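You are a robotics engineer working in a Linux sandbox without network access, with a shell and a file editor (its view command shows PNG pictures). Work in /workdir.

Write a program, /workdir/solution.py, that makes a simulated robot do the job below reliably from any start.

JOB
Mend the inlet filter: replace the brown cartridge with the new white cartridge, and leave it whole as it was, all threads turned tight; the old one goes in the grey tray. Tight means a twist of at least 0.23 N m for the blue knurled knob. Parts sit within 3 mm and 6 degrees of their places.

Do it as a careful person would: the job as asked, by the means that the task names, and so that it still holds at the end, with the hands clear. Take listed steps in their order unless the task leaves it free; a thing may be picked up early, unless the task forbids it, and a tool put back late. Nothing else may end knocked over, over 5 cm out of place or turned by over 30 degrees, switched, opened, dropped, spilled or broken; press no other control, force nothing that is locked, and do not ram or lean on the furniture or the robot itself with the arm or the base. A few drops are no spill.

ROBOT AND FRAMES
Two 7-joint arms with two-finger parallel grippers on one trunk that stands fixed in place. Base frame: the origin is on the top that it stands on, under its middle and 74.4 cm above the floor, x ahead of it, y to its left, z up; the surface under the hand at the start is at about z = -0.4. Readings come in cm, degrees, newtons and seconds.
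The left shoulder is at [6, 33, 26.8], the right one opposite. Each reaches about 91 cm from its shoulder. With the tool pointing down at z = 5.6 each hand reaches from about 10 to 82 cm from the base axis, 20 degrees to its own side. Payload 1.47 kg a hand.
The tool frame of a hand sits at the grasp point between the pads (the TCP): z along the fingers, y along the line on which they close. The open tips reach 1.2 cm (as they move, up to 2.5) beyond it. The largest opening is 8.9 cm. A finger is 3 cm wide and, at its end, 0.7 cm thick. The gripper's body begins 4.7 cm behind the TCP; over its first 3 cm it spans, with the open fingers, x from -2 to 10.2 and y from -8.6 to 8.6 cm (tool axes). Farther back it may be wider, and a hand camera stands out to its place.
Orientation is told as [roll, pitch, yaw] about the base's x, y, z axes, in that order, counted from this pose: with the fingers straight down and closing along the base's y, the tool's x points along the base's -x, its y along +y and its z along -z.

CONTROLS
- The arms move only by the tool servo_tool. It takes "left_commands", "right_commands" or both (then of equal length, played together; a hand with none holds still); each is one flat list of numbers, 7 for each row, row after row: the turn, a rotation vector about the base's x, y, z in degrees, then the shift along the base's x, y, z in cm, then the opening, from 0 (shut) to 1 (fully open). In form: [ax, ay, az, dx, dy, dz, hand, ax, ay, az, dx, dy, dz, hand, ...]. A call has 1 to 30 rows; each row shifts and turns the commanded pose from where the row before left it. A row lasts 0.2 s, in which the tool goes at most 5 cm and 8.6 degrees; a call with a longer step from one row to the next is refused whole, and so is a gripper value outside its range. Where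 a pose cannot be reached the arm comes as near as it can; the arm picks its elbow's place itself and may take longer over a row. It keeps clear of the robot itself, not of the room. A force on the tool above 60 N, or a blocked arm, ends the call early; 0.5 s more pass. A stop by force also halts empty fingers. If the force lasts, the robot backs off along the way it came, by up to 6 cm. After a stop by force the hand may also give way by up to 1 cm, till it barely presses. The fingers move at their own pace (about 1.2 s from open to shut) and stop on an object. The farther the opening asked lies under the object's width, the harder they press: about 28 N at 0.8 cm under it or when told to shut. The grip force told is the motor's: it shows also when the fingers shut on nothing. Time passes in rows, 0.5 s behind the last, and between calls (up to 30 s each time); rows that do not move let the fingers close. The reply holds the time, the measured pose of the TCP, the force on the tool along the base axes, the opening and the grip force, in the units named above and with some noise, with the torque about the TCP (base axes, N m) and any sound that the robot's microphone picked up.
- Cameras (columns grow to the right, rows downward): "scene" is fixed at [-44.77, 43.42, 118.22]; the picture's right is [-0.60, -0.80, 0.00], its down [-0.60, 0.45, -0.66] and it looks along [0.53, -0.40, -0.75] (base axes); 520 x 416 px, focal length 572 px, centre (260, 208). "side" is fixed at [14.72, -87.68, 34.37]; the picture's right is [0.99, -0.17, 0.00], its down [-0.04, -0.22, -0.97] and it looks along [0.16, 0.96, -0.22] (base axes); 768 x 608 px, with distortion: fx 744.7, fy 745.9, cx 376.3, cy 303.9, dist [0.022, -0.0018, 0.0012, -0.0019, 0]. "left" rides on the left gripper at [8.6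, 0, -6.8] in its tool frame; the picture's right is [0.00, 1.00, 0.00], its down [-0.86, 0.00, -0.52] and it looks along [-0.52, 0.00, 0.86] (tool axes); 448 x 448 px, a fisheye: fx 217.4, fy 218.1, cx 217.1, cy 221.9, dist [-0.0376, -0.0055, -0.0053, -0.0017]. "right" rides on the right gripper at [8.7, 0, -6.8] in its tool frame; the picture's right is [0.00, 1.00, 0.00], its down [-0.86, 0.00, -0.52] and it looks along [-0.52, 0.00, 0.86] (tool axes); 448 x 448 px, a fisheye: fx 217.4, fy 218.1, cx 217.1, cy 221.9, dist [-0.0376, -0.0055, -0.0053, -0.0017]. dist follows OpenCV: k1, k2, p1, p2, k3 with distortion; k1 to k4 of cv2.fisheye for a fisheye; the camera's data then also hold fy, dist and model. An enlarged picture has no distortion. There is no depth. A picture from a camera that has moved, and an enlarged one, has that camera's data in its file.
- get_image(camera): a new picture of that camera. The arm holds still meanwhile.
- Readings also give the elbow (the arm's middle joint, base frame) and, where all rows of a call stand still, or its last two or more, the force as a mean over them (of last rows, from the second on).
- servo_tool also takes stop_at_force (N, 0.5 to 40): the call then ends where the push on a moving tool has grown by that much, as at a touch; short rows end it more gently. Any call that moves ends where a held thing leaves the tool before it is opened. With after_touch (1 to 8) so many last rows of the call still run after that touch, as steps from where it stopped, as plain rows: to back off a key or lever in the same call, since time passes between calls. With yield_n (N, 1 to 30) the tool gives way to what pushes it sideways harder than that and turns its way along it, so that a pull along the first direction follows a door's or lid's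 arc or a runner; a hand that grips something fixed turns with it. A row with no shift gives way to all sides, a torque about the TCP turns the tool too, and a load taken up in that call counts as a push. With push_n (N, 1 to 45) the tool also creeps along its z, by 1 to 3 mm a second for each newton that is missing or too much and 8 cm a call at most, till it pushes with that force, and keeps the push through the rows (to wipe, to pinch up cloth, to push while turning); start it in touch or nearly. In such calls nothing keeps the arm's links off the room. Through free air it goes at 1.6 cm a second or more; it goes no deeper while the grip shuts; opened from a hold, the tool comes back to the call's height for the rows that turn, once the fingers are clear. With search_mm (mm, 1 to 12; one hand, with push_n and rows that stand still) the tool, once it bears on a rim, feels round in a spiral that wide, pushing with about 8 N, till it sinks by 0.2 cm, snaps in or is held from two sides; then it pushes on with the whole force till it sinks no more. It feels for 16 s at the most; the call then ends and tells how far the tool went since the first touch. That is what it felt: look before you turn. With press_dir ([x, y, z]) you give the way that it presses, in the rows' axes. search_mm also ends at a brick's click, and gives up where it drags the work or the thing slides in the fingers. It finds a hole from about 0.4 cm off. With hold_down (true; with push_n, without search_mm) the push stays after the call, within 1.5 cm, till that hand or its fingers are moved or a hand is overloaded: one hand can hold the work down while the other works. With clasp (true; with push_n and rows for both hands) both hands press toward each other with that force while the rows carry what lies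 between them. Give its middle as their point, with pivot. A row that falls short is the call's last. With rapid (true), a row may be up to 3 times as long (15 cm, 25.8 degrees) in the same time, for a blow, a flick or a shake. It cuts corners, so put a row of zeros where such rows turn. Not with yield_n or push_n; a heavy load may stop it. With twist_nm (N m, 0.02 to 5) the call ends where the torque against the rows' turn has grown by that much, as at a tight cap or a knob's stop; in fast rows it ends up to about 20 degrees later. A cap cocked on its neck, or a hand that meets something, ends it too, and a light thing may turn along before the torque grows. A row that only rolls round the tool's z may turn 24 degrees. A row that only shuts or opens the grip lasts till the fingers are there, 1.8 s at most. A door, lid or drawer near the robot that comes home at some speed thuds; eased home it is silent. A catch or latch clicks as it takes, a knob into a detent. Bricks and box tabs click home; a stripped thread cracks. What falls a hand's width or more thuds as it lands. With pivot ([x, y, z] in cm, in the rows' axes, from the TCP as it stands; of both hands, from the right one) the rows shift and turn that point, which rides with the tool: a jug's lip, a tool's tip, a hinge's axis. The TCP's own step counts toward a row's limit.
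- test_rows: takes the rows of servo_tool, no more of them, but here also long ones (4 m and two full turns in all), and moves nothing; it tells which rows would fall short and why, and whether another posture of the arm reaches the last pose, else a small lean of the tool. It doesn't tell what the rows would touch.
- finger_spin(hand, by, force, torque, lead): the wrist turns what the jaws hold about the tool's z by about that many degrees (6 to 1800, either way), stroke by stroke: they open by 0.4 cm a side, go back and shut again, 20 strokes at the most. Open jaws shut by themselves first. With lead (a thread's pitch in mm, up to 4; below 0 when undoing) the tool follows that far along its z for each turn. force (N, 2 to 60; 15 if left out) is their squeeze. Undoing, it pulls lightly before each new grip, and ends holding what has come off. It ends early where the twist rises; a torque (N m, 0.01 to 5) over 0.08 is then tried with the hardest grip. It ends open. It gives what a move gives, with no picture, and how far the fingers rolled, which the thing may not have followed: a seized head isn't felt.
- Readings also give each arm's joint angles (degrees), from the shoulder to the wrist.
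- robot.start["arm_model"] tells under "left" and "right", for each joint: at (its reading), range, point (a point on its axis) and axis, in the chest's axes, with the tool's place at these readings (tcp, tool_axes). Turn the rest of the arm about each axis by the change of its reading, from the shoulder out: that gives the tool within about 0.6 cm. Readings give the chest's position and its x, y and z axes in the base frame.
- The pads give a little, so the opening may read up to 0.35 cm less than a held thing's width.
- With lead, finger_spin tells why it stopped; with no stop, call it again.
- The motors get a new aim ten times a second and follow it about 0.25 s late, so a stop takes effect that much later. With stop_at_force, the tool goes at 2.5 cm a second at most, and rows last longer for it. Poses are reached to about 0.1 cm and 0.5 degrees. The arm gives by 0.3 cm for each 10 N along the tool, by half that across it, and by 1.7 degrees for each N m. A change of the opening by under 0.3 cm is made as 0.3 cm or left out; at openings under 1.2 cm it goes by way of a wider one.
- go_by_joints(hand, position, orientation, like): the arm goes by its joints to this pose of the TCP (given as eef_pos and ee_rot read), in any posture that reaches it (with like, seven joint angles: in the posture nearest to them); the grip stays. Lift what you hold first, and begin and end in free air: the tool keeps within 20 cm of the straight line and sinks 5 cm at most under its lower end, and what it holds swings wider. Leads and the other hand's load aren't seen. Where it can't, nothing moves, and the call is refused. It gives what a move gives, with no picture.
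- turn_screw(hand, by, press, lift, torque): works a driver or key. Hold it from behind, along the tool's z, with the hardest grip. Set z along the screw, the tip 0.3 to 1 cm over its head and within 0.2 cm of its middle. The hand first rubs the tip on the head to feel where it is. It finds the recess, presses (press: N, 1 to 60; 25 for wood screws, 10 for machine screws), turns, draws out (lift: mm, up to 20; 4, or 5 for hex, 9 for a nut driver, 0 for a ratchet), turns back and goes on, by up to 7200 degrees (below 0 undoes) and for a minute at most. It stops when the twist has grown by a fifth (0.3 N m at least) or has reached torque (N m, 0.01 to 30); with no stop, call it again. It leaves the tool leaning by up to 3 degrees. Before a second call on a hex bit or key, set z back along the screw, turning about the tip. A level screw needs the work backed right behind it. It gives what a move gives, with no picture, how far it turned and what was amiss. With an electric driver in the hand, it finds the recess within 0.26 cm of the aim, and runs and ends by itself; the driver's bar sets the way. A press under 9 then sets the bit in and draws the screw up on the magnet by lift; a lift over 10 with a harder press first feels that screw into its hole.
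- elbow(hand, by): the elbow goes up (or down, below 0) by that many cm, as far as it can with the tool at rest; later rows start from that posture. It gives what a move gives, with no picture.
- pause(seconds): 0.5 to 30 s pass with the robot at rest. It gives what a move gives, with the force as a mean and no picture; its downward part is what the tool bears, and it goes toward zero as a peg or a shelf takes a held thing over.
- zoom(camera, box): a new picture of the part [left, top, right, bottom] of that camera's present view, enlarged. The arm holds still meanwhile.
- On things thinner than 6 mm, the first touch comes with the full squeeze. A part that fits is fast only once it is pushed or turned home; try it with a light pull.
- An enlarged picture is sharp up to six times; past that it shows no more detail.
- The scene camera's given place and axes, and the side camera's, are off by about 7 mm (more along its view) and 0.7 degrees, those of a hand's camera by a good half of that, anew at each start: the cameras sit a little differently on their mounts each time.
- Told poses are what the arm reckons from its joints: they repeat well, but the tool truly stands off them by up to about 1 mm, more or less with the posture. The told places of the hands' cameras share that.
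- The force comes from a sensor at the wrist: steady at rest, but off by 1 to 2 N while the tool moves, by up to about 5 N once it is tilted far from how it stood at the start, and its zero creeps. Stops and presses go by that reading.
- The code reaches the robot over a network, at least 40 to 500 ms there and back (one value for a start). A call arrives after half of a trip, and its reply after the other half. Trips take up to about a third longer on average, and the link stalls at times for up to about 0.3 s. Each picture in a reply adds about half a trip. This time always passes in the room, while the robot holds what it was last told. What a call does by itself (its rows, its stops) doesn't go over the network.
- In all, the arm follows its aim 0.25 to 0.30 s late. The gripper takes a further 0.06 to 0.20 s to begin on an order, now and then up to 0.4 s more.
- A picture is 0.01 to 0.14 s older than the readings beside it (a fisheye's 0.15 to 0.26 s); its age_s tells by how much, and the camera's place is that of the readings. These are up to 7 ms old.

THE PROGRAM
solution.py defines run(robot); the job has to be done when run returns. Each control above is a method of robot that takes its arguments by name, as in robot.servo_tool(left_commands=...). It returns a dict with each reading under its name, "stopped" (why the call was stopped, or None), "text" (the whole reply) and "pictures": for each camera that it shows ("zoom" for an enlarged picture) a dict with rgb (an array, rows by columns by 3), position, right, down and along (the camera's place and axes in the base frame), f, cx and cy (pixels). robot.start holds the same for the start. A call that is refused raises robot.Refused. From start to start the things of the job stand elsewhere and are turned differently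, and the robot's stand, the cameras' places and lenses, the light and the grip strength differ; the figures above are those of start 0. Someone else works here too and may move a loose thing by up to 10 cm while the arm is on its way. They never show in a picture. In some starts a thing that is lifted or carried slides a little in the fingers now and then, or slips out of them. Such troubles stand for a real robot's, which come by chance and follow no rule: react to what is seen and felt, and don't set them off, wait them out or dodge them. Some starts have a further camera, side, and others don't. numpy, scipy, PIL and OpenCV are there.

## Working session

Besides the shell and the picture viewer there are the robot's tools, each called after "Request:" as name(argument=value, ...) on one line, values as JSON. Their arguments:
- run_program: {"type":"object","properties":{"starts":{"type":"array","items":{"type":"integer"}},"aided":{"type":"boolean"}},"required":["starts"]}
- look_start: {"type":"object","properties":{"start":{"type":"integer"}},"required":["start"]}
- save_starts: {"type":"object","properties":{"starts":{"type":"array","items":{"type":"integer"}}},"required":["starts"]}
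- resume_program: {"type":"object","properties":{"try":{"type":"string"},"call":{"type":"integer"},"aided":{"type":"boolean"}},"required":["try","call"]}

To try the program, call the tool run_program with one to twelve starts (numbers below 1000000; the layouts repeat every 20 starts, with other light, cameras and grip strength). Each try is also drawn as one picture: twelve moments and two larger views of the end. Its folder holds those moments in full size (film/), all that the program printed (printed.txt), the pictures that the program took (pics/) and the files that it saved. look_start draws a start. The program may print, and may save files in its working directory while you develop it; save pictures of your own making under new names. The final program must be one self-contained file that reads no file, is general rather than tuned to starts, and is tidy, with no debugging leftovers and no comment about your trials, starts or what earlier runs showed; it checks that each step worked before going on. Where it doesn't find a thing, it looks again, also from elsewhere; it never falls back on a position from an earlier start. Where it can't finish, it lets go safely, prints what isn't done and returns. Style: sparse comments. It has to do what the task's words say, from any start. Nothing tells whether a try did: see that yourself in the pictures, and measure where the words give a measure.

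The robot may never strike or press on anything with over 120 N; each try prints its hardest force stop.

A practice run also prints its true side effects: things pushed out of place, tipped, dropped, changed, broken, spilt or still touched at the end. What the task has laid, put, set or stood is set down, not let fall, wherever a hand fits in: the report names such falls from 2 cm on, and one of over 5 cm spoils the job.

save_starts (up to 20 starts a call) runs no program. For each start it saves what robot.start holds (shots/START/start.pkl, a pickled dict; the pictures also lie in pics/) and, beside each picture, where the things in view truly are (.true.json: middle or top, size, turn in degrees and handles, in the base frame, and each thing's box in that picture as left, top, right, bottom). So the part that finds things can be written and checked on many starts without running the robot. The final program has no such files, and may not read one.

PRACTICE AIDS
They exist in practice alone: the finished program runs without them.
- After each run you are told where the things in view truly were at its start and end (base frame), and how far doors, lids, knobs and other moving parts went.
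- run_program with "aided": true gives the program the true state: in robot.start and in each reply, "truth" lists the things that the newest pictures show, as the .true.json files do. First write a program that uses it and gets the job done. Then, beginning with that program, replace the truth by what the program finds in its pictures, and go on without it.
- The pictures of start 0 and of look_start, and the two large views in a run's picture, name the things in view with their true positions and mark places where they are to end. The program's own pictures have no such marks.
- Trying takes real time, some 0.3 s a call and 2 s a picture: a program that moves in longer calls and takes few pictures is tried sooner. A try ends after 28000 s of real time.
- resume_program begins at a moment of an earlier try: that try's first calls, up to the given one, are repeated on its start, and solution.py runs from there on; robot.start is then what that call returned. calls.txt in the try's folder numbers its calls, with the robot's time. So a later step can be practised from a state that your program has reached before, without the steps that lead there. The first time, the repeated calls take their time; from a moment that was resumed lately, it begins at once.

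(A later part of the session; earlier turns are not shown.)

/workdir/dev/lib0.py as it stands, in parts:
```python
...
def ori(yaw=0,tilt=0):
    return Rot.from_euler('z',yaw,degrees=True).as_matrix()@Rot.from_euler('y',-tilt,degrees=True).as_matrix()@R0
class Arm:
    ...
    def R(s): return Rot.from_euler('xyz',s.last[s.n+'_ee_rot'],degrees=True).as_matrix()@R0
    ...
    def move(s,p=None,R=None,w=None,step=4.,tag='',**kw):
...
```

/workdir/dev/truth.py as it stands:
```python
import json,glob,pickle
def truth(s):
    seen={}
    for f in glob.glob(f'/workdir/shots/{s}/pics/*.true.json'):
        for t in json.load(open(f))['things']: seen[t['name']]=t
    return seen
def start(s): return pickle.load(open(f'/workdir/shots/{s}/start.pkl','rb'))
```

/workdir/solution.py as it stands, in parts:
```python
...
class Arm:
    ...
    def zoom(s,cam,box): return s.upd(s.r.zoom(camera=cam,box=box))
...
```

```bash
cd /workdir; cat > dev/col.py <<'E'
import sys; sys.path.insert(0,'dev')
from truth import *
import numpy as np, cv2
def proj(p,P):
    q=(np.atleast_2d(P)-p['position'])@np.array([p['right'],p['down'],p['along']]).T
    r=np.hypot(q[:,0],q[:,1]); t=np.arctan2(r,q[:,2]); k=p['dist']; d=t*(1+k[0]*t**2+k[1]*t**4+k[2]*t**6+k[3]*t**8)
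    return np.c_[p['cx']+p['f']*d*q[:,0]/r,p['cy']+p['fy']*d*q[:,1]/r]
def lc(c): 
    l=np.log(c+4.); return np.array([l[...,0]-l[...,1],l[...,2]-l[...,1],l.mean(-1)]).T
np.set_printoptions(precision=2,suppress=True,linewidth=200,floatmode='fixed',sign=' ')
for s in range(20):
    T=truth(s); d=start(s); p=d['pictures']['left' if s%2 else 'right']; im=cv2.GaussianBlur(p['rgb'].astype(np.float32),(0,0),1)
    def at(P):
        uv=np.round(proj(p,np.array(P,float))).astype(int).clip(0,447); return lc(im[uv[:,1],uv[:,0]])
    wb=lc(np.median(im[395:430,150:290].reshape(-1,3),0))
    z0=T['white cartridge']['foot_top_z'][0]
    tb=at([[x,y,z0] for x in np.arange(18,40) for y in np.arange(-25,35)])-wb
    m=np.median(tb,0); mad=np.percentile(abs(tb-m),60,axis=0)
    w=np.array(T['white cartridge']['centre']); k=np.array(T['blue knurled knob']['centre'])
    print(s,'wb',wb,'tab',m,mad[:2],'tray',at(T['scrap']['top'])[0]-wb,'wcap',np.median(at([w+[1.45*np.cos(a),1.45*np.sin(a),1.8] for a in range(12)]),0)-wb,'knob',at(k+[0,0,.9])[0]-wb, int(p['f']),int(p['cx']),int(p['cy']))
E
python3 dev/col.py; python3 - <<'E'
import sys; sys.path.insert(0,'/workdir/dev')
from truth import *
import numpy as np
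from scipy.spatial.transform import Rotation as Rot
for s in (0,1,2,3,4,5,17):
    d=start(s)
    for h in ('left',):
        p=d['pictures'][h]; R=Rot.from_euler('xyz',d[h+'_ee_rot'],degrees=True).as_matrix()@np.diag([-1,1,-1])
        print(s,h,d[h+'_ee_rot'],np.round(R.T@(p['position']-d[h+'_eef_pos']),2),np.round(R.T@p['along'],3),p['dist'],d[h+'_joint angles'])
E
```

```text
0 wb [ 0.00  0.00  5.10] tab [ 0.13 -0.20 -0.53] [ 0.01  0.03] tray [-0.03  0.03 -0.31] wcap [-0.30  0.39 -0.61] knob [-0.45  0.53 -0.73] 217 217 221
1 wb [ 0.05 -0.05  5.24] tab [ 0.11 -0.29 -0.52] [ 0.01  0.06] tray [-0.03  0.02 -0.39] wcap [-0.22  0.28 -0.82] knob [-0.27  0.43 -0.60] 217 217 221
2 wb [ 0.04 -0.08  5.08] tab [ 0.16 -0.23 -0.26] [ 0.02  0.08] tray [-0.03  0.04 -0.29] wcap [-0.31  0.33 -0.54] knob [-0.49  0.54 -0.89] 217 217 221
3 wb [-0.04 -0.10  5.39] tab [ 0.11 -0.27 -0.61] [ 0.01  0.05] tray [-0.00  0.02 -0.43] wcap [-0.46  0.41 -0.64] knob [-0.27  0.45 -0.70] 217 217 221
4 wb [ 0.10 -0.13  5.06] tab [ 0.21 -0.25 -0.39] [ 0.02  0.05] tray [-0.03  0.03 -0.22] wcap [-0.55  0.47 -0.50] knob [-0.52  0.53 -0.64] 217 217 221
5 wb [ 0.09 -0.10  5.16] tab [ 0.10 -0.41 -0.53] [ 0.01  0.10] tray [-0.02  0.02 -0.68] wcap [-0.48  0.37 -0.75] knob [-0.44  0.54 -0.78] 217 217 221
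6 wb [ 0.08 -0.09  5.07] tab [ 0.06 -0.47 -0.28] [ 0.01  0.08] tray [-0.03  0.05 -0.09] wcap [-0.31  0.39 -0.29] knob [-0.51  0.59 -0.55] 217 217 221
7 wb [-0.03 -0.11  5.30] tab [ 0.10 -0.29 -0.57] [ 0.01  0.05] tray [-0.02  0.01 -0.42] wcap [-0.38  0.42 -0.55] knob [-0.38  0.60 -0.81] 217 217 221
8 wb [ 0.12 -0.09  5.22] tab [ 0.12 -0.33 -0.63] [ 0.03  0.14] tray [-0.01  0.05 -0.60] wcap [-0.21  0.30 -0.32] knob [-0.01  0.14 -3.64] 217 217 221
9 wb [ 0.08 -0.08  5.12] tab [ 0.26 -0.21 -0.59] [ 0.04  0.08] tray [-0.02  0.02 -0.52] wcap [-0.29  0.33 -0.72] knob [-0.33  0.57 -0.68] 217 217 221
10 wb [ 0.14  0.01  5.09] tab [ 0.09 -0.39 -0.48] [ 0.01  0.08] tray [-0.03  0.04 -0.33] wcap [-0.35  0.39 -0.33] knob [-0.63  0.56 -0.76] 217 217 221
11 wb [ 0.04 -0.02  5.24] tab [ 0.12 -0.46 -0.66] [ 0.01  0.08] tray [-0.01  0.03 -0.39] wcap [-0.27  0.27 -0.71] knob [-0.56  0.52 -0.83] 217 217 221
12 wb [ 0.11 -0.11  5.15] tab [ 0.21 -0.27 -0.37] [ 0.02  0.06] tray [-0.03  0.04 -0.34] wcap [-0.38  0.37 -0.28] knob [-0.41  0.55 -0.56] 217 217 221
13 wb [ 0.05  0.01  5.19] tab [ 0.16 -0.19 -0.53] [ 0.02  0.05] tray [-0.02  0.01 -0.50] wcap [-0.50  0.34 -0.65] knob [-0.22  0.35 -0.58] 217 217 221
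14 wb [-0.01 -0.09  5.11] tab [ 0.19 -0.27 -0.52] [ 0.02  0.05] tray [-0.03  0.05 -0.28] wcap [-0.37  0.38 -0.66] knob [-0.66  0.58 -0.70] 217 217 221
15 wb [ 0.13  0.02  5.17] tab [ 0.26 -0.11 -0.68] [ 0.03  0.04] tray [-0.01  0.01 -0.66] wcap [-0.21  0.30 -0.45] knob [-0.42  0.56 -0.79] 217 217 221
16 wb [ 0.09 -0.01  5.28] tab [ 0.23 -0.10 -0.44] [ 0.02  0.03] tray [-0.00  0.01 -0.61] wcap [-0.40  0.37 -0.54] knob [-0.50  0.56 -1.23] 217 217 221
17 wb [-0.00 -0.06  5.14] tab [ 0.08 -0.25 -0.63] [ 0.01  0.05] tray [-0.04  0.02 -0.44] wcap [-0.34  0.34 -0.45] knob [-0.12  0.22 -0.28] 217 217 221
18 wb [ 0.05 -0.05  5.18] tab [ 0.16 -0.16 -0.42] [ 0.03  0.05] tray [-0.03  0.04 -0.34] wcap [-0.41  0.40 -0.45] knob [-0.39  0.55 -0.64] 217 217 221
19 wb [ 0.05 -0.01  5.21] tab [ 0.12 -0.36 -0.56] [ 0.01  0.08] tray [-0.02  0.02 -0.39] wcap [-0.47  0.34 -0.83] knob [-0.42  0.43 -0.69] 217 217 221
0 left [0.0, 0.0, 0.0] [ 8.67 -0.08 -6.67] [-0.516  0.     0.856] [-0.0376 -0.0055 -0.0053 -0.0017] [49.0, -14.9, -10.4, 107.7, -2.7, 87.0, -140.9]
1 left [0.0, 0.0, 0.2] [ 8.6  -0.07 -6.71] [-0.518  0.001  0.855] [-0.0376 -0.0055 -0.0053 -0.0017] [50.2, -17.4, -12.3, 116.4, -3.7, 80.6, -140.8]
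2 left [0.0, 0.0, 0.0] [ 8.64 -0.06 -6.69] [-0.516  0.001  0.856] [-0.0376 -0.0055 -0.0053 -0.0017] [63.5, -39.0, -23.7, 115.2, -14.9, 101.0, -138.3]
3 left [0.0, 0.0, 0.0] [ 8.65 -0.08 -6.7 ] [-0.517 -0.001  0.856] [-0.0376 -0.0055 -0.0053 -0.0017] [50.5, -46.1, -29.4, 130.7, -20.7, 91.4, -151.3]
4 left [0.0, 0.0, -0.1] [ 8.64 -0.07 -6.7 ] [-0.518  0.001  0.856] [-0.0376 -0.0055 -0.0053 -0.0017] [50.3, -31.4, -16.4, 123.4, -8.5, 87.0, -143.4]
5 left [0.0, 0.0, -0.1] [ 8.64 -0.06 -6.7 ] [-0.517  0.001  0.856] [-0.0376 -0.0055 -0.0053 -0.0017] [67.2, -52.6, -34.1, 122.8, -27.2, 103.1, -141.8]
17 left [0.0, 0.0, 0.0] [ 8.67 -0.03 -6.68] [-0.517  0.     0.856] [-0.0376 -0.0055 -0.0053 -0.0017] [11.5, 13.8, 26.9, 85.4, -6.3, 82.2, -141.5]
```

```bash
cd /workdir; cat dev/lib0.py > solution.py; cat >> solution.py <<'E'
import time,re
def run(robot):
    L=Arm(robot,'left'); Rr=Arm(robot,'right'); Rr.move([28,-58,40],ori(-45))
    def ok(A,poses,w=6):
        p,R=A.cp,A.cR; rows=[]
        for q,Q in poses:
            rows+=[*Rot.from_matrix(Q@R.T).as_rotvec(degrees=True),*(np.array(q)-p),w/8.9]; p,R=np.array(q,float),Q
        return robot.test_rows(**{A.n+'_commands':[float(v) for v in rows]})['text']
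    t=time.time()
    for name,xy in (('16F',(21.9,25.3)),('2F',(15.5,14.6)),('7F',(18.8,17.1)),('13F',(19.6,16.1)),('5F',(24.4,18.4)),('1F',(19.2,5.8))):
        for yaw in (-60,0,60,120):
            s=ok(L,[((*xy,32),ori(yaw))]+[((*xy,z),ori(yaw)) for z in (23,14,8)])
            print(name,yaw,'ok' if 'every' in s else re.sub('left hand would fall short: |degrees|the arm would ','',s)[:150])
    for name,xy in (('1W',(7.3,-7.4)),('6W',(11.1,16.8)),('7W',(10,6.2)),('13W',(25.3,25.9)),('4T',(19,-21.8)),('7T',(17,-14.9)),('15W',(11.9,2))):
        for yaw in (-90,-30,30,90,150):
            s=ok(L,[((*xy,25),ori(yaw))]+[((*xy,z),ori(yaw)) for z in (14,4.5)])
            print(name,yaw,'ok' if 'every' in s else re.sub('left hand would fall short: |degrees|the arm would ','',s)[:130])
    print(time.time()-t)
E
```

```text
(no output)
```

Request:
run_program(starts=[0], aided=true)

```text
start 0: the program ran to its end; ended at 17 s after 60 calls; force stops 0; side effects: none; picture: runs/011_start0/film.png
truly, at the start (base frame, cm): white cartridge middle [13.1, -2.1, 1.4], turned -14.0 degrees; black carbon ring middle [20.9, 8.9, 7.9], turned -83.0 degrees; orange softener ring middle [20.9, 8.9, 9.9], turned -83.0 degrees; clear filter bowl middle [20.9, 8.9, 7.0], turned -83.0 degrees; blue knurled knob middle [20.9, 8.9, 12.6], turned 143.0 degrees; brown cartridge middle [20.9, 8.9, 4.9], turned -83.0 degrees; scrap top [26.7, -22.6, 0.0], turned -83.0 degrees; leaflet middle [55.5, 21.9, 12.8], turned -76.0 degrees; grey tray middle [26.7, -22.6, 1.1], turned -83.0 degrees
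truly, at the end (base frame, cm): white cartridge middle [13.1, -2.1, 1.4], turned -14.0 degrees; black carbon ring middle [20.9, 8.9, 7.9], turned -83.0 degrees; orange softener ring middle [20.9, 8.9, 9.9], turned -83.0 degrees; clear filter bowl middle [20.9, 8.9, 7.0], turned -83.0 degrees; blue knurled knob middle [20.9, 8.9, 12.6], turned 143.0 degrees; brown cartridge middle [20.9, 8.9, 4.9], turned -83.0 degrees; scrap top [26.7, -22.6, 0.0], turned -83.0 degrees; leaflet middle [55.5, 21.9, 12.8], turned -76.0 degrees
move  t 2.9 [27.91, -58.15, 39.92] [0.3, 0.2, -44.9] F [ 0.3  0.1 -0.6] T [-0.01, 0.04, 0.01] w 8.87 0.0  
16F -60 ok
16F 0 ok
16F 60 ok
16F 120 ok
2F -60 ok
2F 0 ok
2F 60 ok
2F 120 ok
7F -60 ok
7F 0 ok
7F 60 ok
7F 120 ok
13F -60 ok
13F 0 ok
13F 60 ok
13F 120 ok
5F -60 ok
5F 0 ok
5F 60 ok
5F 120 ok
1F -60 ok
1F 0 ok
1F 60 ok
1F 120 ok
1W -90 row 3 (row 3: joint 1, 7 at its end (1 is at the shoulder); short by 5.3 cm and 0.0 ; another posture of the arm reaches the last 
1W -30 row 3 (row 3: meet the robot's body; short by 9.2 cm and 0.0 ; no clear posture reaches the last pose from here; it does with the 
1W 30 row 3 (row 3: meet the robot's body; short by 1.8 cm and 0.0 ; no clear posture reaches the last pose from here; it does with the 
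1W 90 ok
1W 150 ok
6W -90 row 2, 3 (row 2: meet the robot's body; short by 7.9 cm and 0.0 ; another posture of the arm reaches the last pose)
6W -30 ok
6W 30 ok
6W 90 ok
6W 150 row 3 (row 3: joint 2, 4 at its end (1 is at the shoulder); short by 0.3 cm and 0.0 ; another posture of the arm reaches the last 
7W -90 ok
7W -30 ok
7W 30 row 3 (row 3: meet the robot's body; short by 1.6 cm and 0.0 ; no clear posture reaches the last pose from here; it does with the 
7W 90 ok
7W 150 ok
13W -90 row 2, 3 (row 2: joint 2, 7 at its end (1 is at the shoulder); short by 4.5 cm and 0.0 ; another posture of the arm reaches the la
13W -30 ok
13W 30 ok
13W 90 ok
13W 150 ok
4T -90 ok
4T -30 ok
4T 30 row 2, 3 (row 2: meet the other arm; short by 5.5 cm and 0.0 ; no clear posture reaches the last pose from here; it does with the 
4T 90 ok
4T 150 ok
7T -90 row 1, 2, 3 (row 1: joint 1, 7 at its end (1 is at the shoulder); short by 1.4 cm and 3.0 ; another posture of the arm reaches the
7T -30 ok
7T 30 ok
7T 90 ok
7T 150 ok
15W -90 ok
15W -30 ok
15W 30 ok
15W 90 ok
15W 150 ok
16.194950580596924
```

```bash
cd /workdir; cat runs/011_start0/printed.txt | head -36 | cut -c1-150
```

```text
move  t 2.9 [27.91, -58.15, 39.92] [0.3, 0.2, -44.9] F [ 0.3  0.1 -0.6] T [-0.01, 0.04, 0.01] w 8.87 0.0  
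16F -60 ok
16F 0 ok
16F 60 ok
16F 120 ok
2F -60 ok
2F 0 ok
2F 60 ok
2F 120 ok
7F -60 ok
7F 0 ok
7F 60 ok
7F 120 ok
13F -60 ok
13F 0 ok
13F 60 ok
13F 120 ok
5F -60 ok
5F 0 ok
5F 60 ok
5F 120 ok
1F -60 ok
1F 0 ok
1F 60 ok
1F 120 ok
1W -90 row 3 (row 3: joint 1, 7 at its end (1 is at the shoulder); short by 5.3 cm and 0.0 ; another posture of the arm reaches the last 
1W -30 row 3 (row 3: meet the robot's body; short by 9.2 cm and 0.0 ; no clear posture reaches the last pose from here; it does with the 
1W 30 row 3 (row 3: meet the robot's body; short by 1.8 cm and 0.0 ; no clear posture reaches the last pose from here; it does with the 
1W 90 ok
1W 150 ok
6W -90 row 2, 3 (row 2: meet the robot's body; short by 7.9 cm and 0.0 ; another posture of the arm reaches the last pose)
6W -30 ok
6W 30 ok
6W 90 ok
6W 150 row 3 (row 3: joint 2, 4 at its end (1 is at the shoulder); short by 0.3 cm and 0.0 ; another posture of the arm reaches the last 
7W -90 ok
```

```bash
cd /workdir; mkdir -p src; cat > src/a_head.py <<'E'
"""Replaces the cartridge of the inlet filter with one arm and its hand camera. Units: cm, degrees, N."""
from dataclasses import dataclass

import cv2
import numpy as np
from scipy import ndimage
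from scipy.optimize import least_squares
from scipy.spatial.transform import Rotation

UP = np.array([0.0, 0.0, 1.0])
TOOL_DOWN = np.diag([-1.0, 1.0, -1.0])
FULL_OPEN = 8.9
TIP = 2.4  # reach of the half-shut fingertips beyond the TCP

# Heights above the table.
ROD_TOP = 13.1
TRAY_RIM = 3.0
TRAY_FLOOR = 0.4
TRAY_HALF = np.array([7.5, 6.0])

PITCH = 0.15


class Fault(Exception):
    """A step did not work."""


class Slipped(Fault):
    """The part is no longer in the fingers."""


def turn(vector):
    return Rotation.from_rotvec(vector, degrees=True).as_matrix()


def turn_between(start, end):
    return Rotation.from_matrix(end @ start.T).as_rotvec(degrees=True)


def attitude(yaw, lean=0.0):
    """Tool axes for a yaw; a positive lean lowers the hand camera."""
    return turn([0, 0, yaw]) @ turn([0, -lean, 0]) @ TOOL_DOWN


def unit(vector):
    return vector / np.maximum(np.linalg.norm(vector, axis=-1, keepdims=True), 1e-9)


E
cat > src/d_arm.py <<'E'
class Arm:
    """Keeps track of one hand's commanded pose: place, unwrapped yaw, lean and opening."""

    def __init__(self, robot, side):
        self.robot, self.side = robot, side
        self.sign = 1 if side == "left" else -1
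        self.reply = robot.start
        self.mount = np.zeros(6)
        self.yaw = self.lean = 0.0
        self.opening = FULL_OPEN
        self.adopt()

    def reading(self, name):
        return np.array(self.reply[f"{self.side}_{name}"], float)

    @property
    def place(self):
        return self.reading("eef_pos")

    @property
    def axes(self):
        return Rotation.from_euler("xyz", self.reading("ee_rot"), degrees=True).as_matrix() @ TOOL_DOWN

    def adopt(self):
        """Takes the measured pose as the commanded one."""
        self.aim, self.aim_axes = self.place, self.axes
        across = self.aim_axes[:, 1]
        yaw = np.degrees(np.arctan2(-across[0], across[1]))
        self.yaw += (yaw - self.yaw + 180) % 360 - 180
        self.lean = np.degrees(np.arcsin(-self.aim_axes[2, 0]))

    def rows(self, poses):
        rows, place, axes = [], self.aim, self.aim_axes
        for goal, yaw, lean, opening in poses:
            goal_axes = attitude(yaw, lean)
            rows += [*turn_between(axes, goal_axes), *(goal - place), min(opening / FULL_OPEN, 1.0)]
            place, axes = goal, goal_axes
        return {f"{self.side}_commands": [float(v) for v in rows]}

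    def play(self, poses, **options):
        """Goes through the poses; returns why the call stopped, or None."""
        for first in range(0, len(poses), 30):
            batch, start = poses[first:first + 30], self.aim
            self.reply = self.robot.servo_tool(**self.rows(batch), **options)
            why = self.reply["stopped"]
            goal, yaw, lean, self.opening = batch[-1]
            if not why and "out of reach" not in self.reply["text"]:
                self.aim, self.aim_axes, self.yaw, self.lean = goal, attitude(yaw, lean), yaw, lean
                continue
            if why and "row's line" in why and abs(yaw - self.yaw) + abs(lean - self.lean) < 0.5:
                way = unit(goal - start)
                self.aim = start + way * ((self.place - start) @ way)
                return why
            self.yaw = (self.yaw + yaw) / 2
            self.adopt()
            if why and "left the tool" in why:
                raise Slipped("the part left the fingers")
            if why and ("row's line" in why or "torque grew" in why):
                return why
            raise Fault(why or "a pose was out of reach")
        return None

    def line(self, place=None, yaw=None, lean=None, opening=None, step=4.0, start=None):
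        start = start or (self.aim, self.yaw, self.lean, self.opening)
        end = [old if new is None else new for old, new in zip(start, (place, yaw, lean, opening))]
        shift = np.asarray(end[0], float) - start[0]
        swing = np.hypot(end[1] - start[1], end[2] - start[2])
        pure_roll = np.linalg.norm(shift[:2]) < 0.05 and abs(shift[2]) < 0.2 and abs(start[2]) + abs(end[2]) < 0.1
        count = int(max(1, np.ceil(np.linalg.norm(shift) / step), np.ceil(swing / (20 if pure_roll else 7.5))))
        return [(start[0] + shift * t, start[1] + (end[1] - start[1]) * t, start[2] + (end[2] - start[2]) * t, end[3])
                for t in np.arange(1, count + 1) / count]

    def move(self, place=None, yaw=None, lean=None, opening=None, step=4.0):
        poses = self.line(place, yaw, lean, opening, step)
        self.play(poses + poses[-1:])

    def feel(self, place, force, step=0.25):
        """Moves slowly; tells whether a touch ended the move."""
        return bool(self.play(self.line(place, step=step), stop_at_force=force))

    def fingers(self, opening):
        self.play([(self.aim, self.yaw, self.lean, opening)] * 3)

    def reaches(self, poses):
        stride = -(-len(poses) // 29)
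        return "every row" in self.robot.test_rows(**self.rows(poses[::stride] + poses[-1:]))["text"]

    def grips(self, width, slack=0.45):
        return abs(self.reading("width") - width) < slack and self.reading("finger_force") > 5

    def look(self):
        return View(self.robot.get_image(camera=self.side)["pictures"][self.side], self.mount)

    def close_up(self, centre, radius):
        """An enlarged picture of the ball round a point."""
        start = self.robot.start
        view = View(start["pictures"][self.side], self.mount)
        then = Rotation.from_euler("xyz", start[f"{self.side}_ee_rot"], degrees=True).as_matrix() @ TOOL_DOWN
        point = start[f"{self.side}_eef_pos"] + then @ self.axes.T @ (centre - self.place)
        half = view.f * radius / np.linalg.norm(point - view.place)
        middle = np.clip(view.project(point), half, np.array(view.rgb.shape[1::-1]) - half)
        box = [int(v) for v in (*(middle - half), *(middle + half))]
        return View(self.robot.zoom(camera=self.side, box=box)["pictures"]["zoom"], self.mount)


E
cat > src/b_view.py <<'E'
class View:
    """A picture with its camera; mount corrects the told pose (shift and turn in the camera's axes)."""

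    def __init__(self, picture, mount=np.zeros(6)):
        self.picture = picture
        self.rgb = picture["rgb"]
        self.f = picture["f"]
        told = np.array([picture["right"], picture["down"], picture["along"]], float).T
        self.place = picture["position"] + told @ mount[:3]
        self.axes = told @ turn(mount[3:])

    def project(self, points):
        picture = self.picture
        local = (points - self.place) @ self.axes
        if picture.get("model") == "fisheye":
            radius = np.maximum(np.hypot(local[..., 0], local[..., 1]), 1e-9)
            angle = np.minimum(np.arctan2(radius, local[..., 2]), 1.3)
            scale = angle * np.polyval([*picture["dist"][::-1], 1.0], angle ** 2) / radius
        else:
            scale = 1 / np.maximum(local[..., 2], 1e-3)
        focal = [self.f, picture.get("fy", self.f)]
        return local[..., :2] * scale[..., None] * focal + [picture["cx"], picture["cy"]]


E
cat > dev/aided1.py <<'E'
P={'knob':('blue knurled knob',1.8,1.8,12.1,1.5),'bowl':('clear filter bowl',2.85,9.3,2.8,2.4),'orange':('orange softener ring',2.1,1.7,9.5,1.5),
   'black':('black carbon ring',2.1,2.4,7.1,2.1),'old':('brown cartridge',2.1,3.6,3.5,0.9),'new':('white cartridge',2.1,3.6,3.5,0.9)}
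def run(robot):
    robot=Spy(robot); T=robot.truth
    A=Arm(robot,'left'); B=Arm(robot,'right')
    B.move(np.array([40,-30,40.])); B.look(); B.move(np.array([22,-64,42.]),yaw=-70)
    x,y,_=T['blue knurled knob']['centre']; z0=T['white cartridge']['foot_top_z'][0]; F=np.array([x,y,z0])
    for q in ((42,-8,34),(42,26,34),(30,8,34)): A.move(np.array(q,float)); A.look()
    top=T['blue knurled knob']['foot_top_z'][1]-z0
    for yaw,lean,h in ((0,0,21),(0,-18,21),(110,0,21),(-40,0,18)):
        A.move(F+UP*h,yaw,lean); A.close_up(F+UP*12.1,4)
    A.move(F+UP*(top+0.9),opening=4.8,step=1.5)
    sh,op=2.7,4.8
    for i in range(22):
        A.fingers(sh); p=A.aim+UP*PITCH*160/360; A.play(A.line(p,120))
        if not A.feel(p+UP*0.8,4,0.1): break
        A.play([(p,120,0,sh),(p,120,0,op)]+A.line(p,-40,opening=op,start=(p,120,0,op)))
    print('strokes',i+1)
    def state(k,tag):
        t=T[P[k][0]]; c=np.array(t['centre']); print('  ##',k,tag,'inhand',np.round(A.axes.T@(c-A.place),2),'tilt',t['tilt'],'at',t['centre'],'w',A.reading('width'),'t',A.reply['time'])
        return c
    def zoom_held(k,tag):
        _,r,h,seat,d=P[k]; A.close_up(A.place-UP*(TIP-d+min(h,3.6 if k!='bowl' else 1)/2),r+1.6); return state(k,tag)
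    L=T['leaflet']; a=np.radians(L['yaw']); lu=np.array([np.cos(a),np.sin(a)]); lv=np.array([-lu[1],lu[0]])
    used=[]
    def spot(k):
        best=None
        for X in np.arange(16,48,1.):
            for Y in np.arange(-25,50,1.):
                q=np.array([X,Y]); cam=q-[9,0]; d=q-L['centre'][:2]
                if abs(d@lu)<28 and abs(d@lv)<15: continue
                if np.linalg.norm(q-[6,33])<22 or np.linalg.norm(q-[6,-33])<24 or np.linalg.norm(cam)<12: continue
                if np.linalg.norm(q-T['scrap']['top'][:2])<(18 if k=='bowl' else 14): continue
                if abs(X-x)<7 and abs(Y-y)<16 or (-8<X-x<16 and abs(Y-y)<7) or np.hypot(X-x,Y-y)<12: continue
                W=np.array(T['white cartridge']['centre'][:2])
                if np.linalg.norm(q-W)<(16 if k=='bowl' else 9): continue
                if any(np.linalg.norm(q-u)<(13 if 'bowl' in (k,n) else 8.5) or (n=='bowl' and np.linalg.norm(cam-u)<8) for n,u in used): continue
                c=np.hypot(X-x,Y-y)
                if best is None or c<best[0]: best=(c,q)
        used.append((k,best[1])); return np.array([*best[1],z0])
    def park(k,where=None):
        _,r,h,seat,d=P[k]; g=h-d+TIP
        A.move(F+UP*(g+15.5),step=2); A.move(yaw=0); zoom_held(k,'lifted')
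        s=spot(k) if where is None else where
        yaw=next(w for w in (0,-30,60,90,120) if A.reaches([(s+UP*(g+15.5),w,0,6),(s+UP*g,w,0,6)]))
        A.move(s+UP*(g+15.5),yaw); A.move(s+UP*(g+2.5)); A.look(); state(k,'carried')
        A.feel(s+UP*(g-1),3); A.fingers(2*r+1.5); A.move(s+UP*(g+4)); A.look(); state(k,'parked'); A.move(s+UP*20)
    park('knob')
    for k in ('bowl','orange','black','old'):
        _,r,h,seat,d=P[k]; g=h-d+TIP
        A.move(F+UP*20,0,opening=2*r+1.8); A.move(F+UP*(seat+g+4)); A.close_up(F+UP*(seat+h-0.5),r+1.6); state(k,'hover')
        A.feel(F+UP*(seat+g),5,0.5); A.fingers(2*r-0.9); A.feel(F+UP*(13.5+g),12,0.5)
        park(k,np.array(T['scrap']['top']) if k=='old' else None)
    for k in ('new','black','orange','bowl','knob'):
        n,r,h,seat,d=P[k]; g=h-d+TIP
        for i in range(3):
            s=np.array([*T[n]['centre'][:2],z0])
            def ok(w):
                pts=np.array([[0,8,0],[0,-8,0],[6,0,0],[9,0,0],[0,4,0],[0,-4,0]])@attitude(w).T+s
                return np.linalg.norm((pts-F)[:,:2],axis=1).min()>5.5 and A.reaches([(s+UP*20,w,0,6),(s+UP*g,w,0,6)])
            yaw=next(w for w in (0,-30,30,60,90,120,150) if ok(w))
            A.move(s+UP*20,yaw,opening=2*r+1.8); A.look(); A.move(s+UP*(g+4)); A.look(); c=state(k,'hover')
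            if np.linalg.norm((c-s)[:2])<0.15: break
            print('MOVED',k,s,c); A.move(s+UP*20)
        A.close_up(s+UP*(h-0.8),r+1.6)
        A.feel(s+UP*g,4,0.5); A.fingers(2*r-0.9); zoom_held(k,'gripped')
        A.move(s+UP*(g+15.5)); A.move(F+UP*(g+15.5),120 if k=='knob' else 0); c=zoom_held(k,'over rod')
        off=A.aim-(c-UP*h/2)
        if k=='knob': break
        A.move(F+UP*13.6+off); A.feel(F+UP*(seat-0.3)+off,10,0.4); print('   seat err',round(A.place[2]-(F+UP*seat+off)[2],2))
        A.fingers(2*r+1.5); A.move(F+UP*(seat+g+4)); A.close_up(F+UP*(seat+h-0.5),r+1.6); state(k,'seated'); A.move(F+UP*20)
E
cat > dev/spy.py <<'E'
class Spy:
    """development only: logs calls, keeps truth"""
    def __init__(s,r):
        s.r=r; s.start=r.start; s.Refused=r.Refused; s.truth={}; s.n=0; s.up(r.start); s.log=open('calls.log','w'); s.k=0
        for c in ('left','right'):
            if c in r.start.get('pictures',{}): s.keep(c,r.start['pictures'][c])
    def up(s,r):
        for t in r.get('truth',[]): s.truth[t['name']]=t
    def keep(s,c,p):
        import pickle
        q=dict(p); q['rgb']=cv2.imencode('.png',p['rgb'])[1]; q['truth']=dict(s.truth); q['read']=getattr(s,'read',None)
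        pickle.dump(q,open('p%03d_%s.pkl'%(s.n,c),'wb'))
    def __getattr__(s,name):
        def call(**kw):
            r=getattr(s.r,name)(**kw); s.n+=1; s.up(r)
            h='right' if 'right_commands' in kw else 'left'
            o={k:(len(v)//7 if k.endswith('commands') else v) for k,v in kw.items()}
            if h+'_eef_pos' in r:
                s.read={k:v for k,v in r.items() if k.startswith('left_')}
                ex={k:v for k,v in r.items() if not k.startswith(('left_','right_','chest','truth','text','pictures','time','stopped')) and 'allow a turn' not in k}
                print(s.n,name,*o.values(),'t',r['time'],r[h+'_eef_pos'],r[h+'_ee_rot'],'F',r[h+'_ft_force'],'T',r[h+'_torque'],'w',r[h+'_width'],r[h+'_finger_force'],'E',np.round(r[h+'_elbow']),'J7',r[h+'_joint angles'][6],(r['stopped'] or '')[:75],ex or '',file=s.log,flush=True)
            else: print(s.n,name,o,r['text'][:110] if name=='test_rows' else '',file=s.log,flush=True)
            for c,p in r.get('pictures',{}).items(): s.keep(c,p)
            return r
        return call


E
cat src/a_head.py src/b_view.py src/d_arm.py dev/spy.py dev/aided1.py > solution.py; df -h /workdir | tail -1
```

```text
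/dev/vda        252G  1.5G   80G   2% /
```

Request:
run_program(starts=[1,2,3,4,6,16], aided=true)

```text
start 1: the program crashed; ended at 0 s after 0 calls; force stops 0; side effects: none; picture: runs/012_start1/film.png
truly, at the start (base frame, cm): white cartridge middle [7.3, -7.4, 1.3], turned -131.0 degrees; black carbon ring middle [19.2, 5.8, 7.8], turned -84.0 degrees; orange softener ring middle [19.2, 5.8, 9.8], turned -84.0 degrees; clear filter bowl middle [19.2, 5.8, 6.9], turned -84.0 degrees; blue knurled knob middle [19.2, 5.8, 12.5], turned -84.0 degrees; brown cartridge middle [19.2, 5.8, 4.8], turned -84.0 degrees; scrap top [31.5, -17.0, -0.1], turned 159.0 degrees; leaflet middle [58.2, -1.3, 12.8], turned -84.0 degrees; grey tray middle [31.5, -17.0, 1.0], turned 159.0 degrees
truly, at the end (base frame, cm): white cartridge middle [7.3, -7.4, 1.3], turned -131.0 degrees; black carbon ring middle [19.2, 5.8, 7.8], turned -84.0 degrees; orange softener ring middle [19.2, 5.8, 9.8], turned -84.0 degrees; clear filter bowl middle [19.2, 5.8, 6.9], turned -84.0 degrees; blue knurled knob middle [19.2, 5.8, 12.5], turned -84.0 degrees; brown cartridge middle [19.2, 5.8, 4.8], turned -84.0 degrees; scrap top [31.5, -17.0, -0.1], turned 159.0 degrees; leaflet middle [58.2, -1.3, 12.8], turned -84.0 degrees; grey tray middle [31.5, -17.0, 1.0], turned 159.0 degrees
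Traceback (most recent call last):
  File "solution.py", line 208, in run
    robot=Spy(robot); T=robot.truth
  File "solution.py", line 183, in __init__
    if c in r.start.get('pictures',{}): s.keep(c,r.start['pictures'][c])
                                        ~~~~~~^^^^^^^^^^^^^^^^^^^^^^^^^^
  File "solution.py", line 189, in keep
    pickle.dump(q,open('p%03d_%s.pkl'%(s.n,c),'wb'))
    ~~~~~~~~~~~^^^^^^^^^^^^^^^^^^^^^^^^^^^^^^^^^^^^^
AttributeError: Can't get local object 'Spy.__getattr__.<locals>.call'

start 2: the program crashed; ended at 0 s after 0 calls; force stops 0; side effects: none; picture: runs/012_start2/film.png
truly, at the start (base frame, cm): white cartridge middle [13.5, -2.9, 1.3], turned 114.0 degrees; black carbon ring middle [15.5, 14.6, 7.8], turned -87.0 degrees; orange softener ring middle [15.5, 14.6, 9.9], turned -87.0 degrees; clear filter bowl middle [15.5, 14.6, 7.0], turned -87.0 degrees; blue knurled knob middle [15.5, 14.6, 12.8], turned -149.0 degrees; brown cartridge middle [15.5, 14.6, 4.8], turned -87.0 degrees; scrap top [19.4, -17.3, -0.1], turned -87.0 degrees; leaflet middle [41.0, 24.6, 12.8], turned -106.0 degrees; grey tray middle [19.4, -17.3, 1.0], turned -87.0 degrees
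truly, at the end (base frame, cm): white cartridge middle [13.5, -2.9, 1.3], turned 114.0 degrees; black carbon ring middle [15.5, 14.6, 7.8], turned -87.0 degrees; orange softener ring middle [15.5, 14.6, 9.9], turned -87.0 degrees; clear filter bowl middle [15.5, 14.6, 7.0], turned -87.0 degrees; blue knurled knob middle [15.5, 14.6, 12.8], turned -149.0 degrees; brown cartridge middle [15.5, 14.6, 4.8], turned -87.0 degrees; scrap top [19.4, -17.3, -0.1], turned -87.0 degrees; leaflet middle [41.0, 24.6, 12.8], turned -106.0 degrees; grey tray middle [19.4, -17.3, 1.0], turned -87.0 degrees
Traceback (most recent call last):
  File "solution.py", line 208, in run
    robot=Spy(robot); T=robot.truth
  File "solution.py", line 183, in __init__
    if c in r.start.get('pictures',{}): s.keep(c,r.start['pictures'][c])
                                        ~~~~~~^^^^^^^^^^^^^^^^^^^^^^^^^^
  File "solution.py", line 189, in keep
    pickle.dump(q,open('p%03d_%s.pkl'%(s.n,c),'wb'))
    ~~~~~~~~~~~^^^^^^^^^^^^^^^^^^^^^^^^^^^^^^^^^^^^^
AttributeError: Can't get local object 'Spy.__getattr__.<locals>.call'

start 3: the program crashed; ended at 0 s after 0 calls; force stops 0; side effects: none; picture: runs/012_start3/film.png
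truly, at the start (base frame, cm): white cartridge middle [36.5, 10.7, 1.6], turned -46.0 degrees; black carbon ring middle [19.2, 14.9, 8.1], turned -85.0 degrees; orange softener ring middle [19.2, 14.9, 10.2], turned -85.0 degrees; clear filter bowl middle [19.2, 14.9, 7.3], turned -85.0 degrees; blue knurled knob middle [19.2, 14.9, 13.0], turned 34.0 degrees; brown cartridge middle [19.2, 14.9, 5.1], turned -85.0 degrees; scrap top [24.3, -16.7, 0.2], turned -85.0 degrees; leaflet middle [57.7, 6.0, 13.1], turned -82.0 degrees; grey tray middle [24.3, -16.7, 1.3], turned -85.0 degrees
truly, at the end (base frame, cm): white cartridge middle [36.5, 10.7, 1.6], turned -46.0 degrees; black carbon ring middle [19.2, 14.9, 8.1], turned -85.0 degrees; orange softener ring middle [19.2, 14.9, 10.2], turned -85.0 degrees; clear filter bowl middle [19.2, 14.9, 7.3], turned -85.0 degrees; blue knurled knob middle [19.2, 14.9, 13.0], turned 34.0 degrees; brown cartridge middle [19.2, 14.9, 5.1], turned -85.0 degrees; scrap top [24.3, -16.7, 0.2], turned -85.0 degrees; leaflet middle [57.7, 6.0, 13.1], turned -82.0 degrees; grey tray middle [24.3, -16.7, 1.3], turned -85.0 degrees
Traceback (most recent call last):
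  File "solution.py", line 208, in run
    robot=Spy(robot); T=robot.truth
  File "solution.py", line 183, in __init__
    if c in r.start.get('pictures',{}): s.keep(c,r.start['pictures'][c])
                                        ~~~~~~^^^^^^^^^^^^^^^^^^^^^^^^^^
  File "solution.py", line 189, in keep
    pickle.dump(q,open('p%03d_%s.pkl'%(s.n,c),'wb'))
    ~~~~~~~~~~~^^^^^^^^^^^^^^^^^^^^^^^^^^^^^^^^^^^^^
AttributeError: Can't get local object 'Spy.__getattr__.<locals>.call'

start 4: the program crashed; ended at 0 s after 0 calls; force stops 0; side effects: none; picture: runs/012_start4/film.png
truly, at the start (base frame, cm): white cartridge middle [33.9, 11.6, 0.9], turned 82.0 degrees; black carbon ring middle [19.8, 10.2, 7.4], turned -95.0 degrees; orange softener ring middle [19.8, 10.2, 9.4], turned -95.0 degrees; clear filter bowl middle [19.8, 10.2, 6.5], turned -95.0 degrees; blue knurled knob middle [19.8, 10.2, 12.1], turned -95.0 degrees; brown cartridge middle [19.8, 10.2, 4.4], turned -95.0 degrees; scrap top [19.0, -21.8, -0.5], turned -95.0 degrees; leaflet middle [53.1, -0.6, 12.3], turned -91.0 degrees; grey tray middle [19.0, -21.8, 0.6], turned -95.0 degrees
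truly, at the end (base frame, cm): white cartridge middle [33.9, 11.6, 0.9], turned 82.0 degrees; black carbon ring middle [19.8, 10.2, 7.4], turned -95.0 degrees; orange softener ring middle [19.8, 10.2, 9.4], turned -95.0 degrees; clear filter bowl middle [19.8, 10.2, 6.5], turned -95.0 degrees; blue knurled knob middle [19.8, 10.2, 12.1], turned -95.0 degrees; brown cartridge middle [19.8, 10.2, 4.4], turned -95.0 degrees; scrap top [19.0, -21.8, -0.5], turned -95.0 degrees; leaflet middle [53.1, -0.6, 12.3], turned -91.0 degrees; grey tray middle [19.0, -21.8, 0.6], turned -95.0 degrees
Traceback (most recent call last):
  File "solution.py", line 208, in run
    robot=Spy(robot); T=robot.truth
  File "solution.py", line 183, in __init__
    if c in r.start.get('pictures',{}): s.keep(c,r.start['pictures'][c])
                                        ~~~~~~^^^^^^^^^^^^^^^^^^^^^^^^^^
  File "solution.py", line 189, in keep
    pickle.dump(q,open('p%03d_%s.pkl'%(s.n,c),'wb'))
    ~~~~~~~~~~~^^^^^^^^^^^^^^^^^^^^^^^^^^^^^^^^^^^^^
AttributeError: Can't get local object 'Spy.__getattr__.<locals>.call'

start 6: the program crashed; ended at 0 s after 0 calls; force stops 0; side effects: none; picture: runs/012_start6/film.png
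truly, at the start (base frame, cm): white cartridge middle [11.1, 16.8, 1.7], turned -143.0 degrees; black carbon ring middle [23.8, 12.1, 8.2], turned -89.0 degrees; orange softener ring middle [23.8, 12.1, 10.2], turned -89.0 degrees; clear filter bowl middle [23.8, 12.1, 7.3], turned -89.0 degrees; blue knurled knob middle [23.8, 12.1, 12.9], turned -89.0 degrees; brown cartridge middle [23.8, 12.1, 5.2], turned -89.0 degrees; scrap top [26.3, -19.9, 0.3], turned -89.0 degrees; leaflet middle [53.9, 8.9, 13.1], turned -75.0 degrees; grey tray middle [26.3, -19.9, 1.4], turned -89.0 degrees
truly, at the end (base frame, cm): white cartridge middle [11.1, 16.8, 1.7], turned -143.0 degrees; black carbon ring middle [23.8, 12.1, 8.2], turned -89.0 degrees; orange softener ring middle [23.8, 12.1, 10.2], turned -89.0 degrees; clear filter bowl middle [23.8, 12.1, 7.3], turned -89.0 degrees; blue knurled knob middle [23.8, 12.1, 12.9], turned -89.0 degrees; brown cartridge middle [23.8, 12.1, 5.2], turned -89.0 degrees; scrap top [26.3, -19.9, 0.3], turned -89.0 degrees; leaflet middle [53.9, 8.9, 13.1], turned -75.0 degrees; grey tray middle [26.3, -19.9, 1.4], turned -89.0 degrees
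Traceback (most recent call last):
  File "solution.py", line 208, in run
    robot=Spy(robot); T=robot.truth
  File "solution.py", line 183, in __init__
    if c in r.start.get('pictures',{}): s.keep(c,r.start['pictures'][c])
                                        ~~~~~~^^^^^^^^^^^^^^^^^^^^^^^^^^
  File "solution.py", line 189, in keep
    pickle.dump(q,open('p%03d_%s.pkl'%(s.n,c),'wb'))
    ~~~~~~~~~~~^^^^^^^^^^^^^^^^^^^^^^^^^^^^^^^^^^^^^
AttributeError: Can't get local object 'Spy.__getattr__.<locals>.call'

start 16: the program crashed; ended at 0 s after 0 calls; force stops 0; side effects: none; picture: runs/012_start16/film.png
truly, at the start (base frame, cm): white cartridge middle [29.7, 17.2, 1.1], turned -24.0 degrees; black carbon ring middle [21.9, 25.3, 7.6], turned -91.0 degrees; orange softener ring middle [21.9, 25.3, 9.6], turned -91.0 degrees; clear filter bowl middle [21.9, 25.3, 6.7], turned -91.0 degrees; blue knurled knob middle [21.9, 25.3, 12.6], turned -127.0 degrees; brown cartridge middle [21.9, 25.3, 4.6], turned -91.0 degrees; scrap top [23.2, -6.7, -0.3], turned -91.0 degrees; leaflet middle [61.5, 38.1, 12.6], turned -96.0 degrees; grey tray middle [23.2, -6.7, 0.8], turned -91.0 degrees
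truly, at the end (base frame, cm): white cartridge middle [29.7, 17.2, 1.1], turned -24.0 degrees; black carbon ring middle [21.9, 25.3, 7.6], turned -91.0 degrees; orange softener ring middle [21.9, 25.3, 9.6], turned -91.0 degrees; clear filter bowl middle [21.9, 25.3, 6.7], turned -91.0 degrees; blue knurled knob middle [21.9, 25.3, 12.6], turned -127.0 degrees; brown cartridge middle [21.9, 25.3, 4.6], turned -91.0 degrees; scrap top [23.2, -6.7, -0.3], turned -91.0 degrees; leaflet middle [61.5, 38.1, 12.6], turned -96.0 degrees; grey tray middle [23.2, -6.7, 0.8], turned -91.0 degrees
Traceback (most recent call last):
  File "solution.py", line 208, in run
    robot=Spy(robot); T=robot.truth
  File "solution.py", line 183, in __init__
    if c in r.start.get('pictures',{}): s.keep(c,r.start['pictures'][c])
                                        ~~~~~~^^^^^^^^^^^^^^^^^^^^^^^^^^
  File "solution.py", line 189, in keep
    pickle.dump(q,open('p%03d_%s.pkl'%(s.n,c),'wb'))
    ~~~~~~~~~~~^^^^^^^^^^^^^^^^^^^^^^^^^^^^^^^^^^^^^
AttributeError: Can't get local object 'Spy.__getattr__.<locals>.call'
```

```bash
cd /workdir; sed -i 's/s.r=r; s.start=r.start;/s.read=None; s.r=r; s.start=r.start;/' dev/spy.py
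cat >> dev/spy.py <<'E'
import builtins
_notes=open('notes.log','w')
def note(*a): builtins.print(*a,file=_notes,flush=True)


E
sed -i 's/print(/note(/g' dev/aided1.py; cat src/a_head.py src/b_view.py src/d_arm.py dev/spy.py dev/aided1.py > solution.py; rm -rf runs/012_*
```

```text
(no output)
```

Request:
run_program(starts=[16], aided=true)

```text
start 16: the program crashed; ended at 10 s after 4 calls; force stops 0; side effects: none; picture: runs/013_start16/film.png
truly, at the start (base frame, cm): white cartridge middle [29.7, 17.2, 1.1], turned -24.0 degrees; black carbon ring middle [21.9, 25.3, 7.6], turned -91.0 degrees; orange softener ring middle [21.9, 25.3, 9.6], turned -91.0 degrees; clear filter bowl middle [21.9, 25.3, 6.7], turned -91.0 degrees; blue knurled knob middle [21.9, 25.3, 12.6], turned -127.0 degrees; brown cartridge middle [21.9, 25.3, 4.6], turned -91.0 degrees; scrap top [23.2, -6.7, -0.3], turned -91.0 degrees; leaflet middle [61.5, 38.1, 12.6], turned -96.0 degrees; grey tray middle [23.2, -6.7, 0.8], turned -91.0 degrees
truly, at the end (base frame, cm): white cartridge middle [29.7, 17.2, 1.1], turned -24.0 degrees; black carbon ring middle [21.9, 25.3, 7.6], turned -91.0 degrees; orange softener ring middle [21.9, 25.3, 9.6], turned -91.0 degrees; clear filter bowl middle [21.9, 25.3, 6.7], turned -91.0 degrees; blue knurled knob middle [21.9, 25.3, 12.6], turned -127.0 degrees; brown cartridge middle [21.9, 25.3, 4.6], turned -91.0 degrees; scrap top [23.2, -6.7, -0.3], turned -91.0 degrees; grey tray middle [23.2, -6.7, 0.8], turned -91.0 degrees
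Traceback (most recent call last):
  File "solution.py", line 217, in run
    for q in ((42,-8,34),(42,26,34),(30,8,34)): A.move(np.array(q,float)); A.look()
                                                ~~~~~~^^^^^^^^^^^^^^^^^^^
  File "solution.py", line 147, in move
    self.play(poses + poses[-1:])
    ~~~~~~~~~^^^^^^^^^^^^^^^^^^^^
  File "solution.py", line 132, in play
    raise Fault(why or "a pose was out of reach")
<run_path>.Fault: a pose was out of reach
```

```bash
cd /workdir; ls runs/013_start16 | grep -v pkl; cat runs/013_start16/notes.log | cut -c1-110; tail -3 runs/013_start16/calls.log
```

```text
calls.log
calls.txt
film
film.png
notes.log
pics
printed.txt
solution.py
2 get_image {'camera': 'right'} 
3 servo_tool 11 t 6.7 [22.01, -63.98, 41.96] [0.0, -0.1, -70.1] F [0.1, 0.1, 0.0] T [-0.03, 0.01, 0.0] w 8.88 0.1 E [ -8. -37.  53.] J7 -147.6  
4 servo_tool 16 t 10.3 [42.39, -0.92, 33.64] [0.5, -0.3, -0.1] F [-0.1, 0.3, 0.2] T [-0.06, 0.0, 0.01] w 8.88 0.0 E [13.  4. 31.] J7 175.1  {'left hand out of reach, approached as far as the arm can': 'row 14 (row 14: joint 7 at its end (1 is at the shoulder); short by 3.4 cm and 0.0 degrees)'}
```

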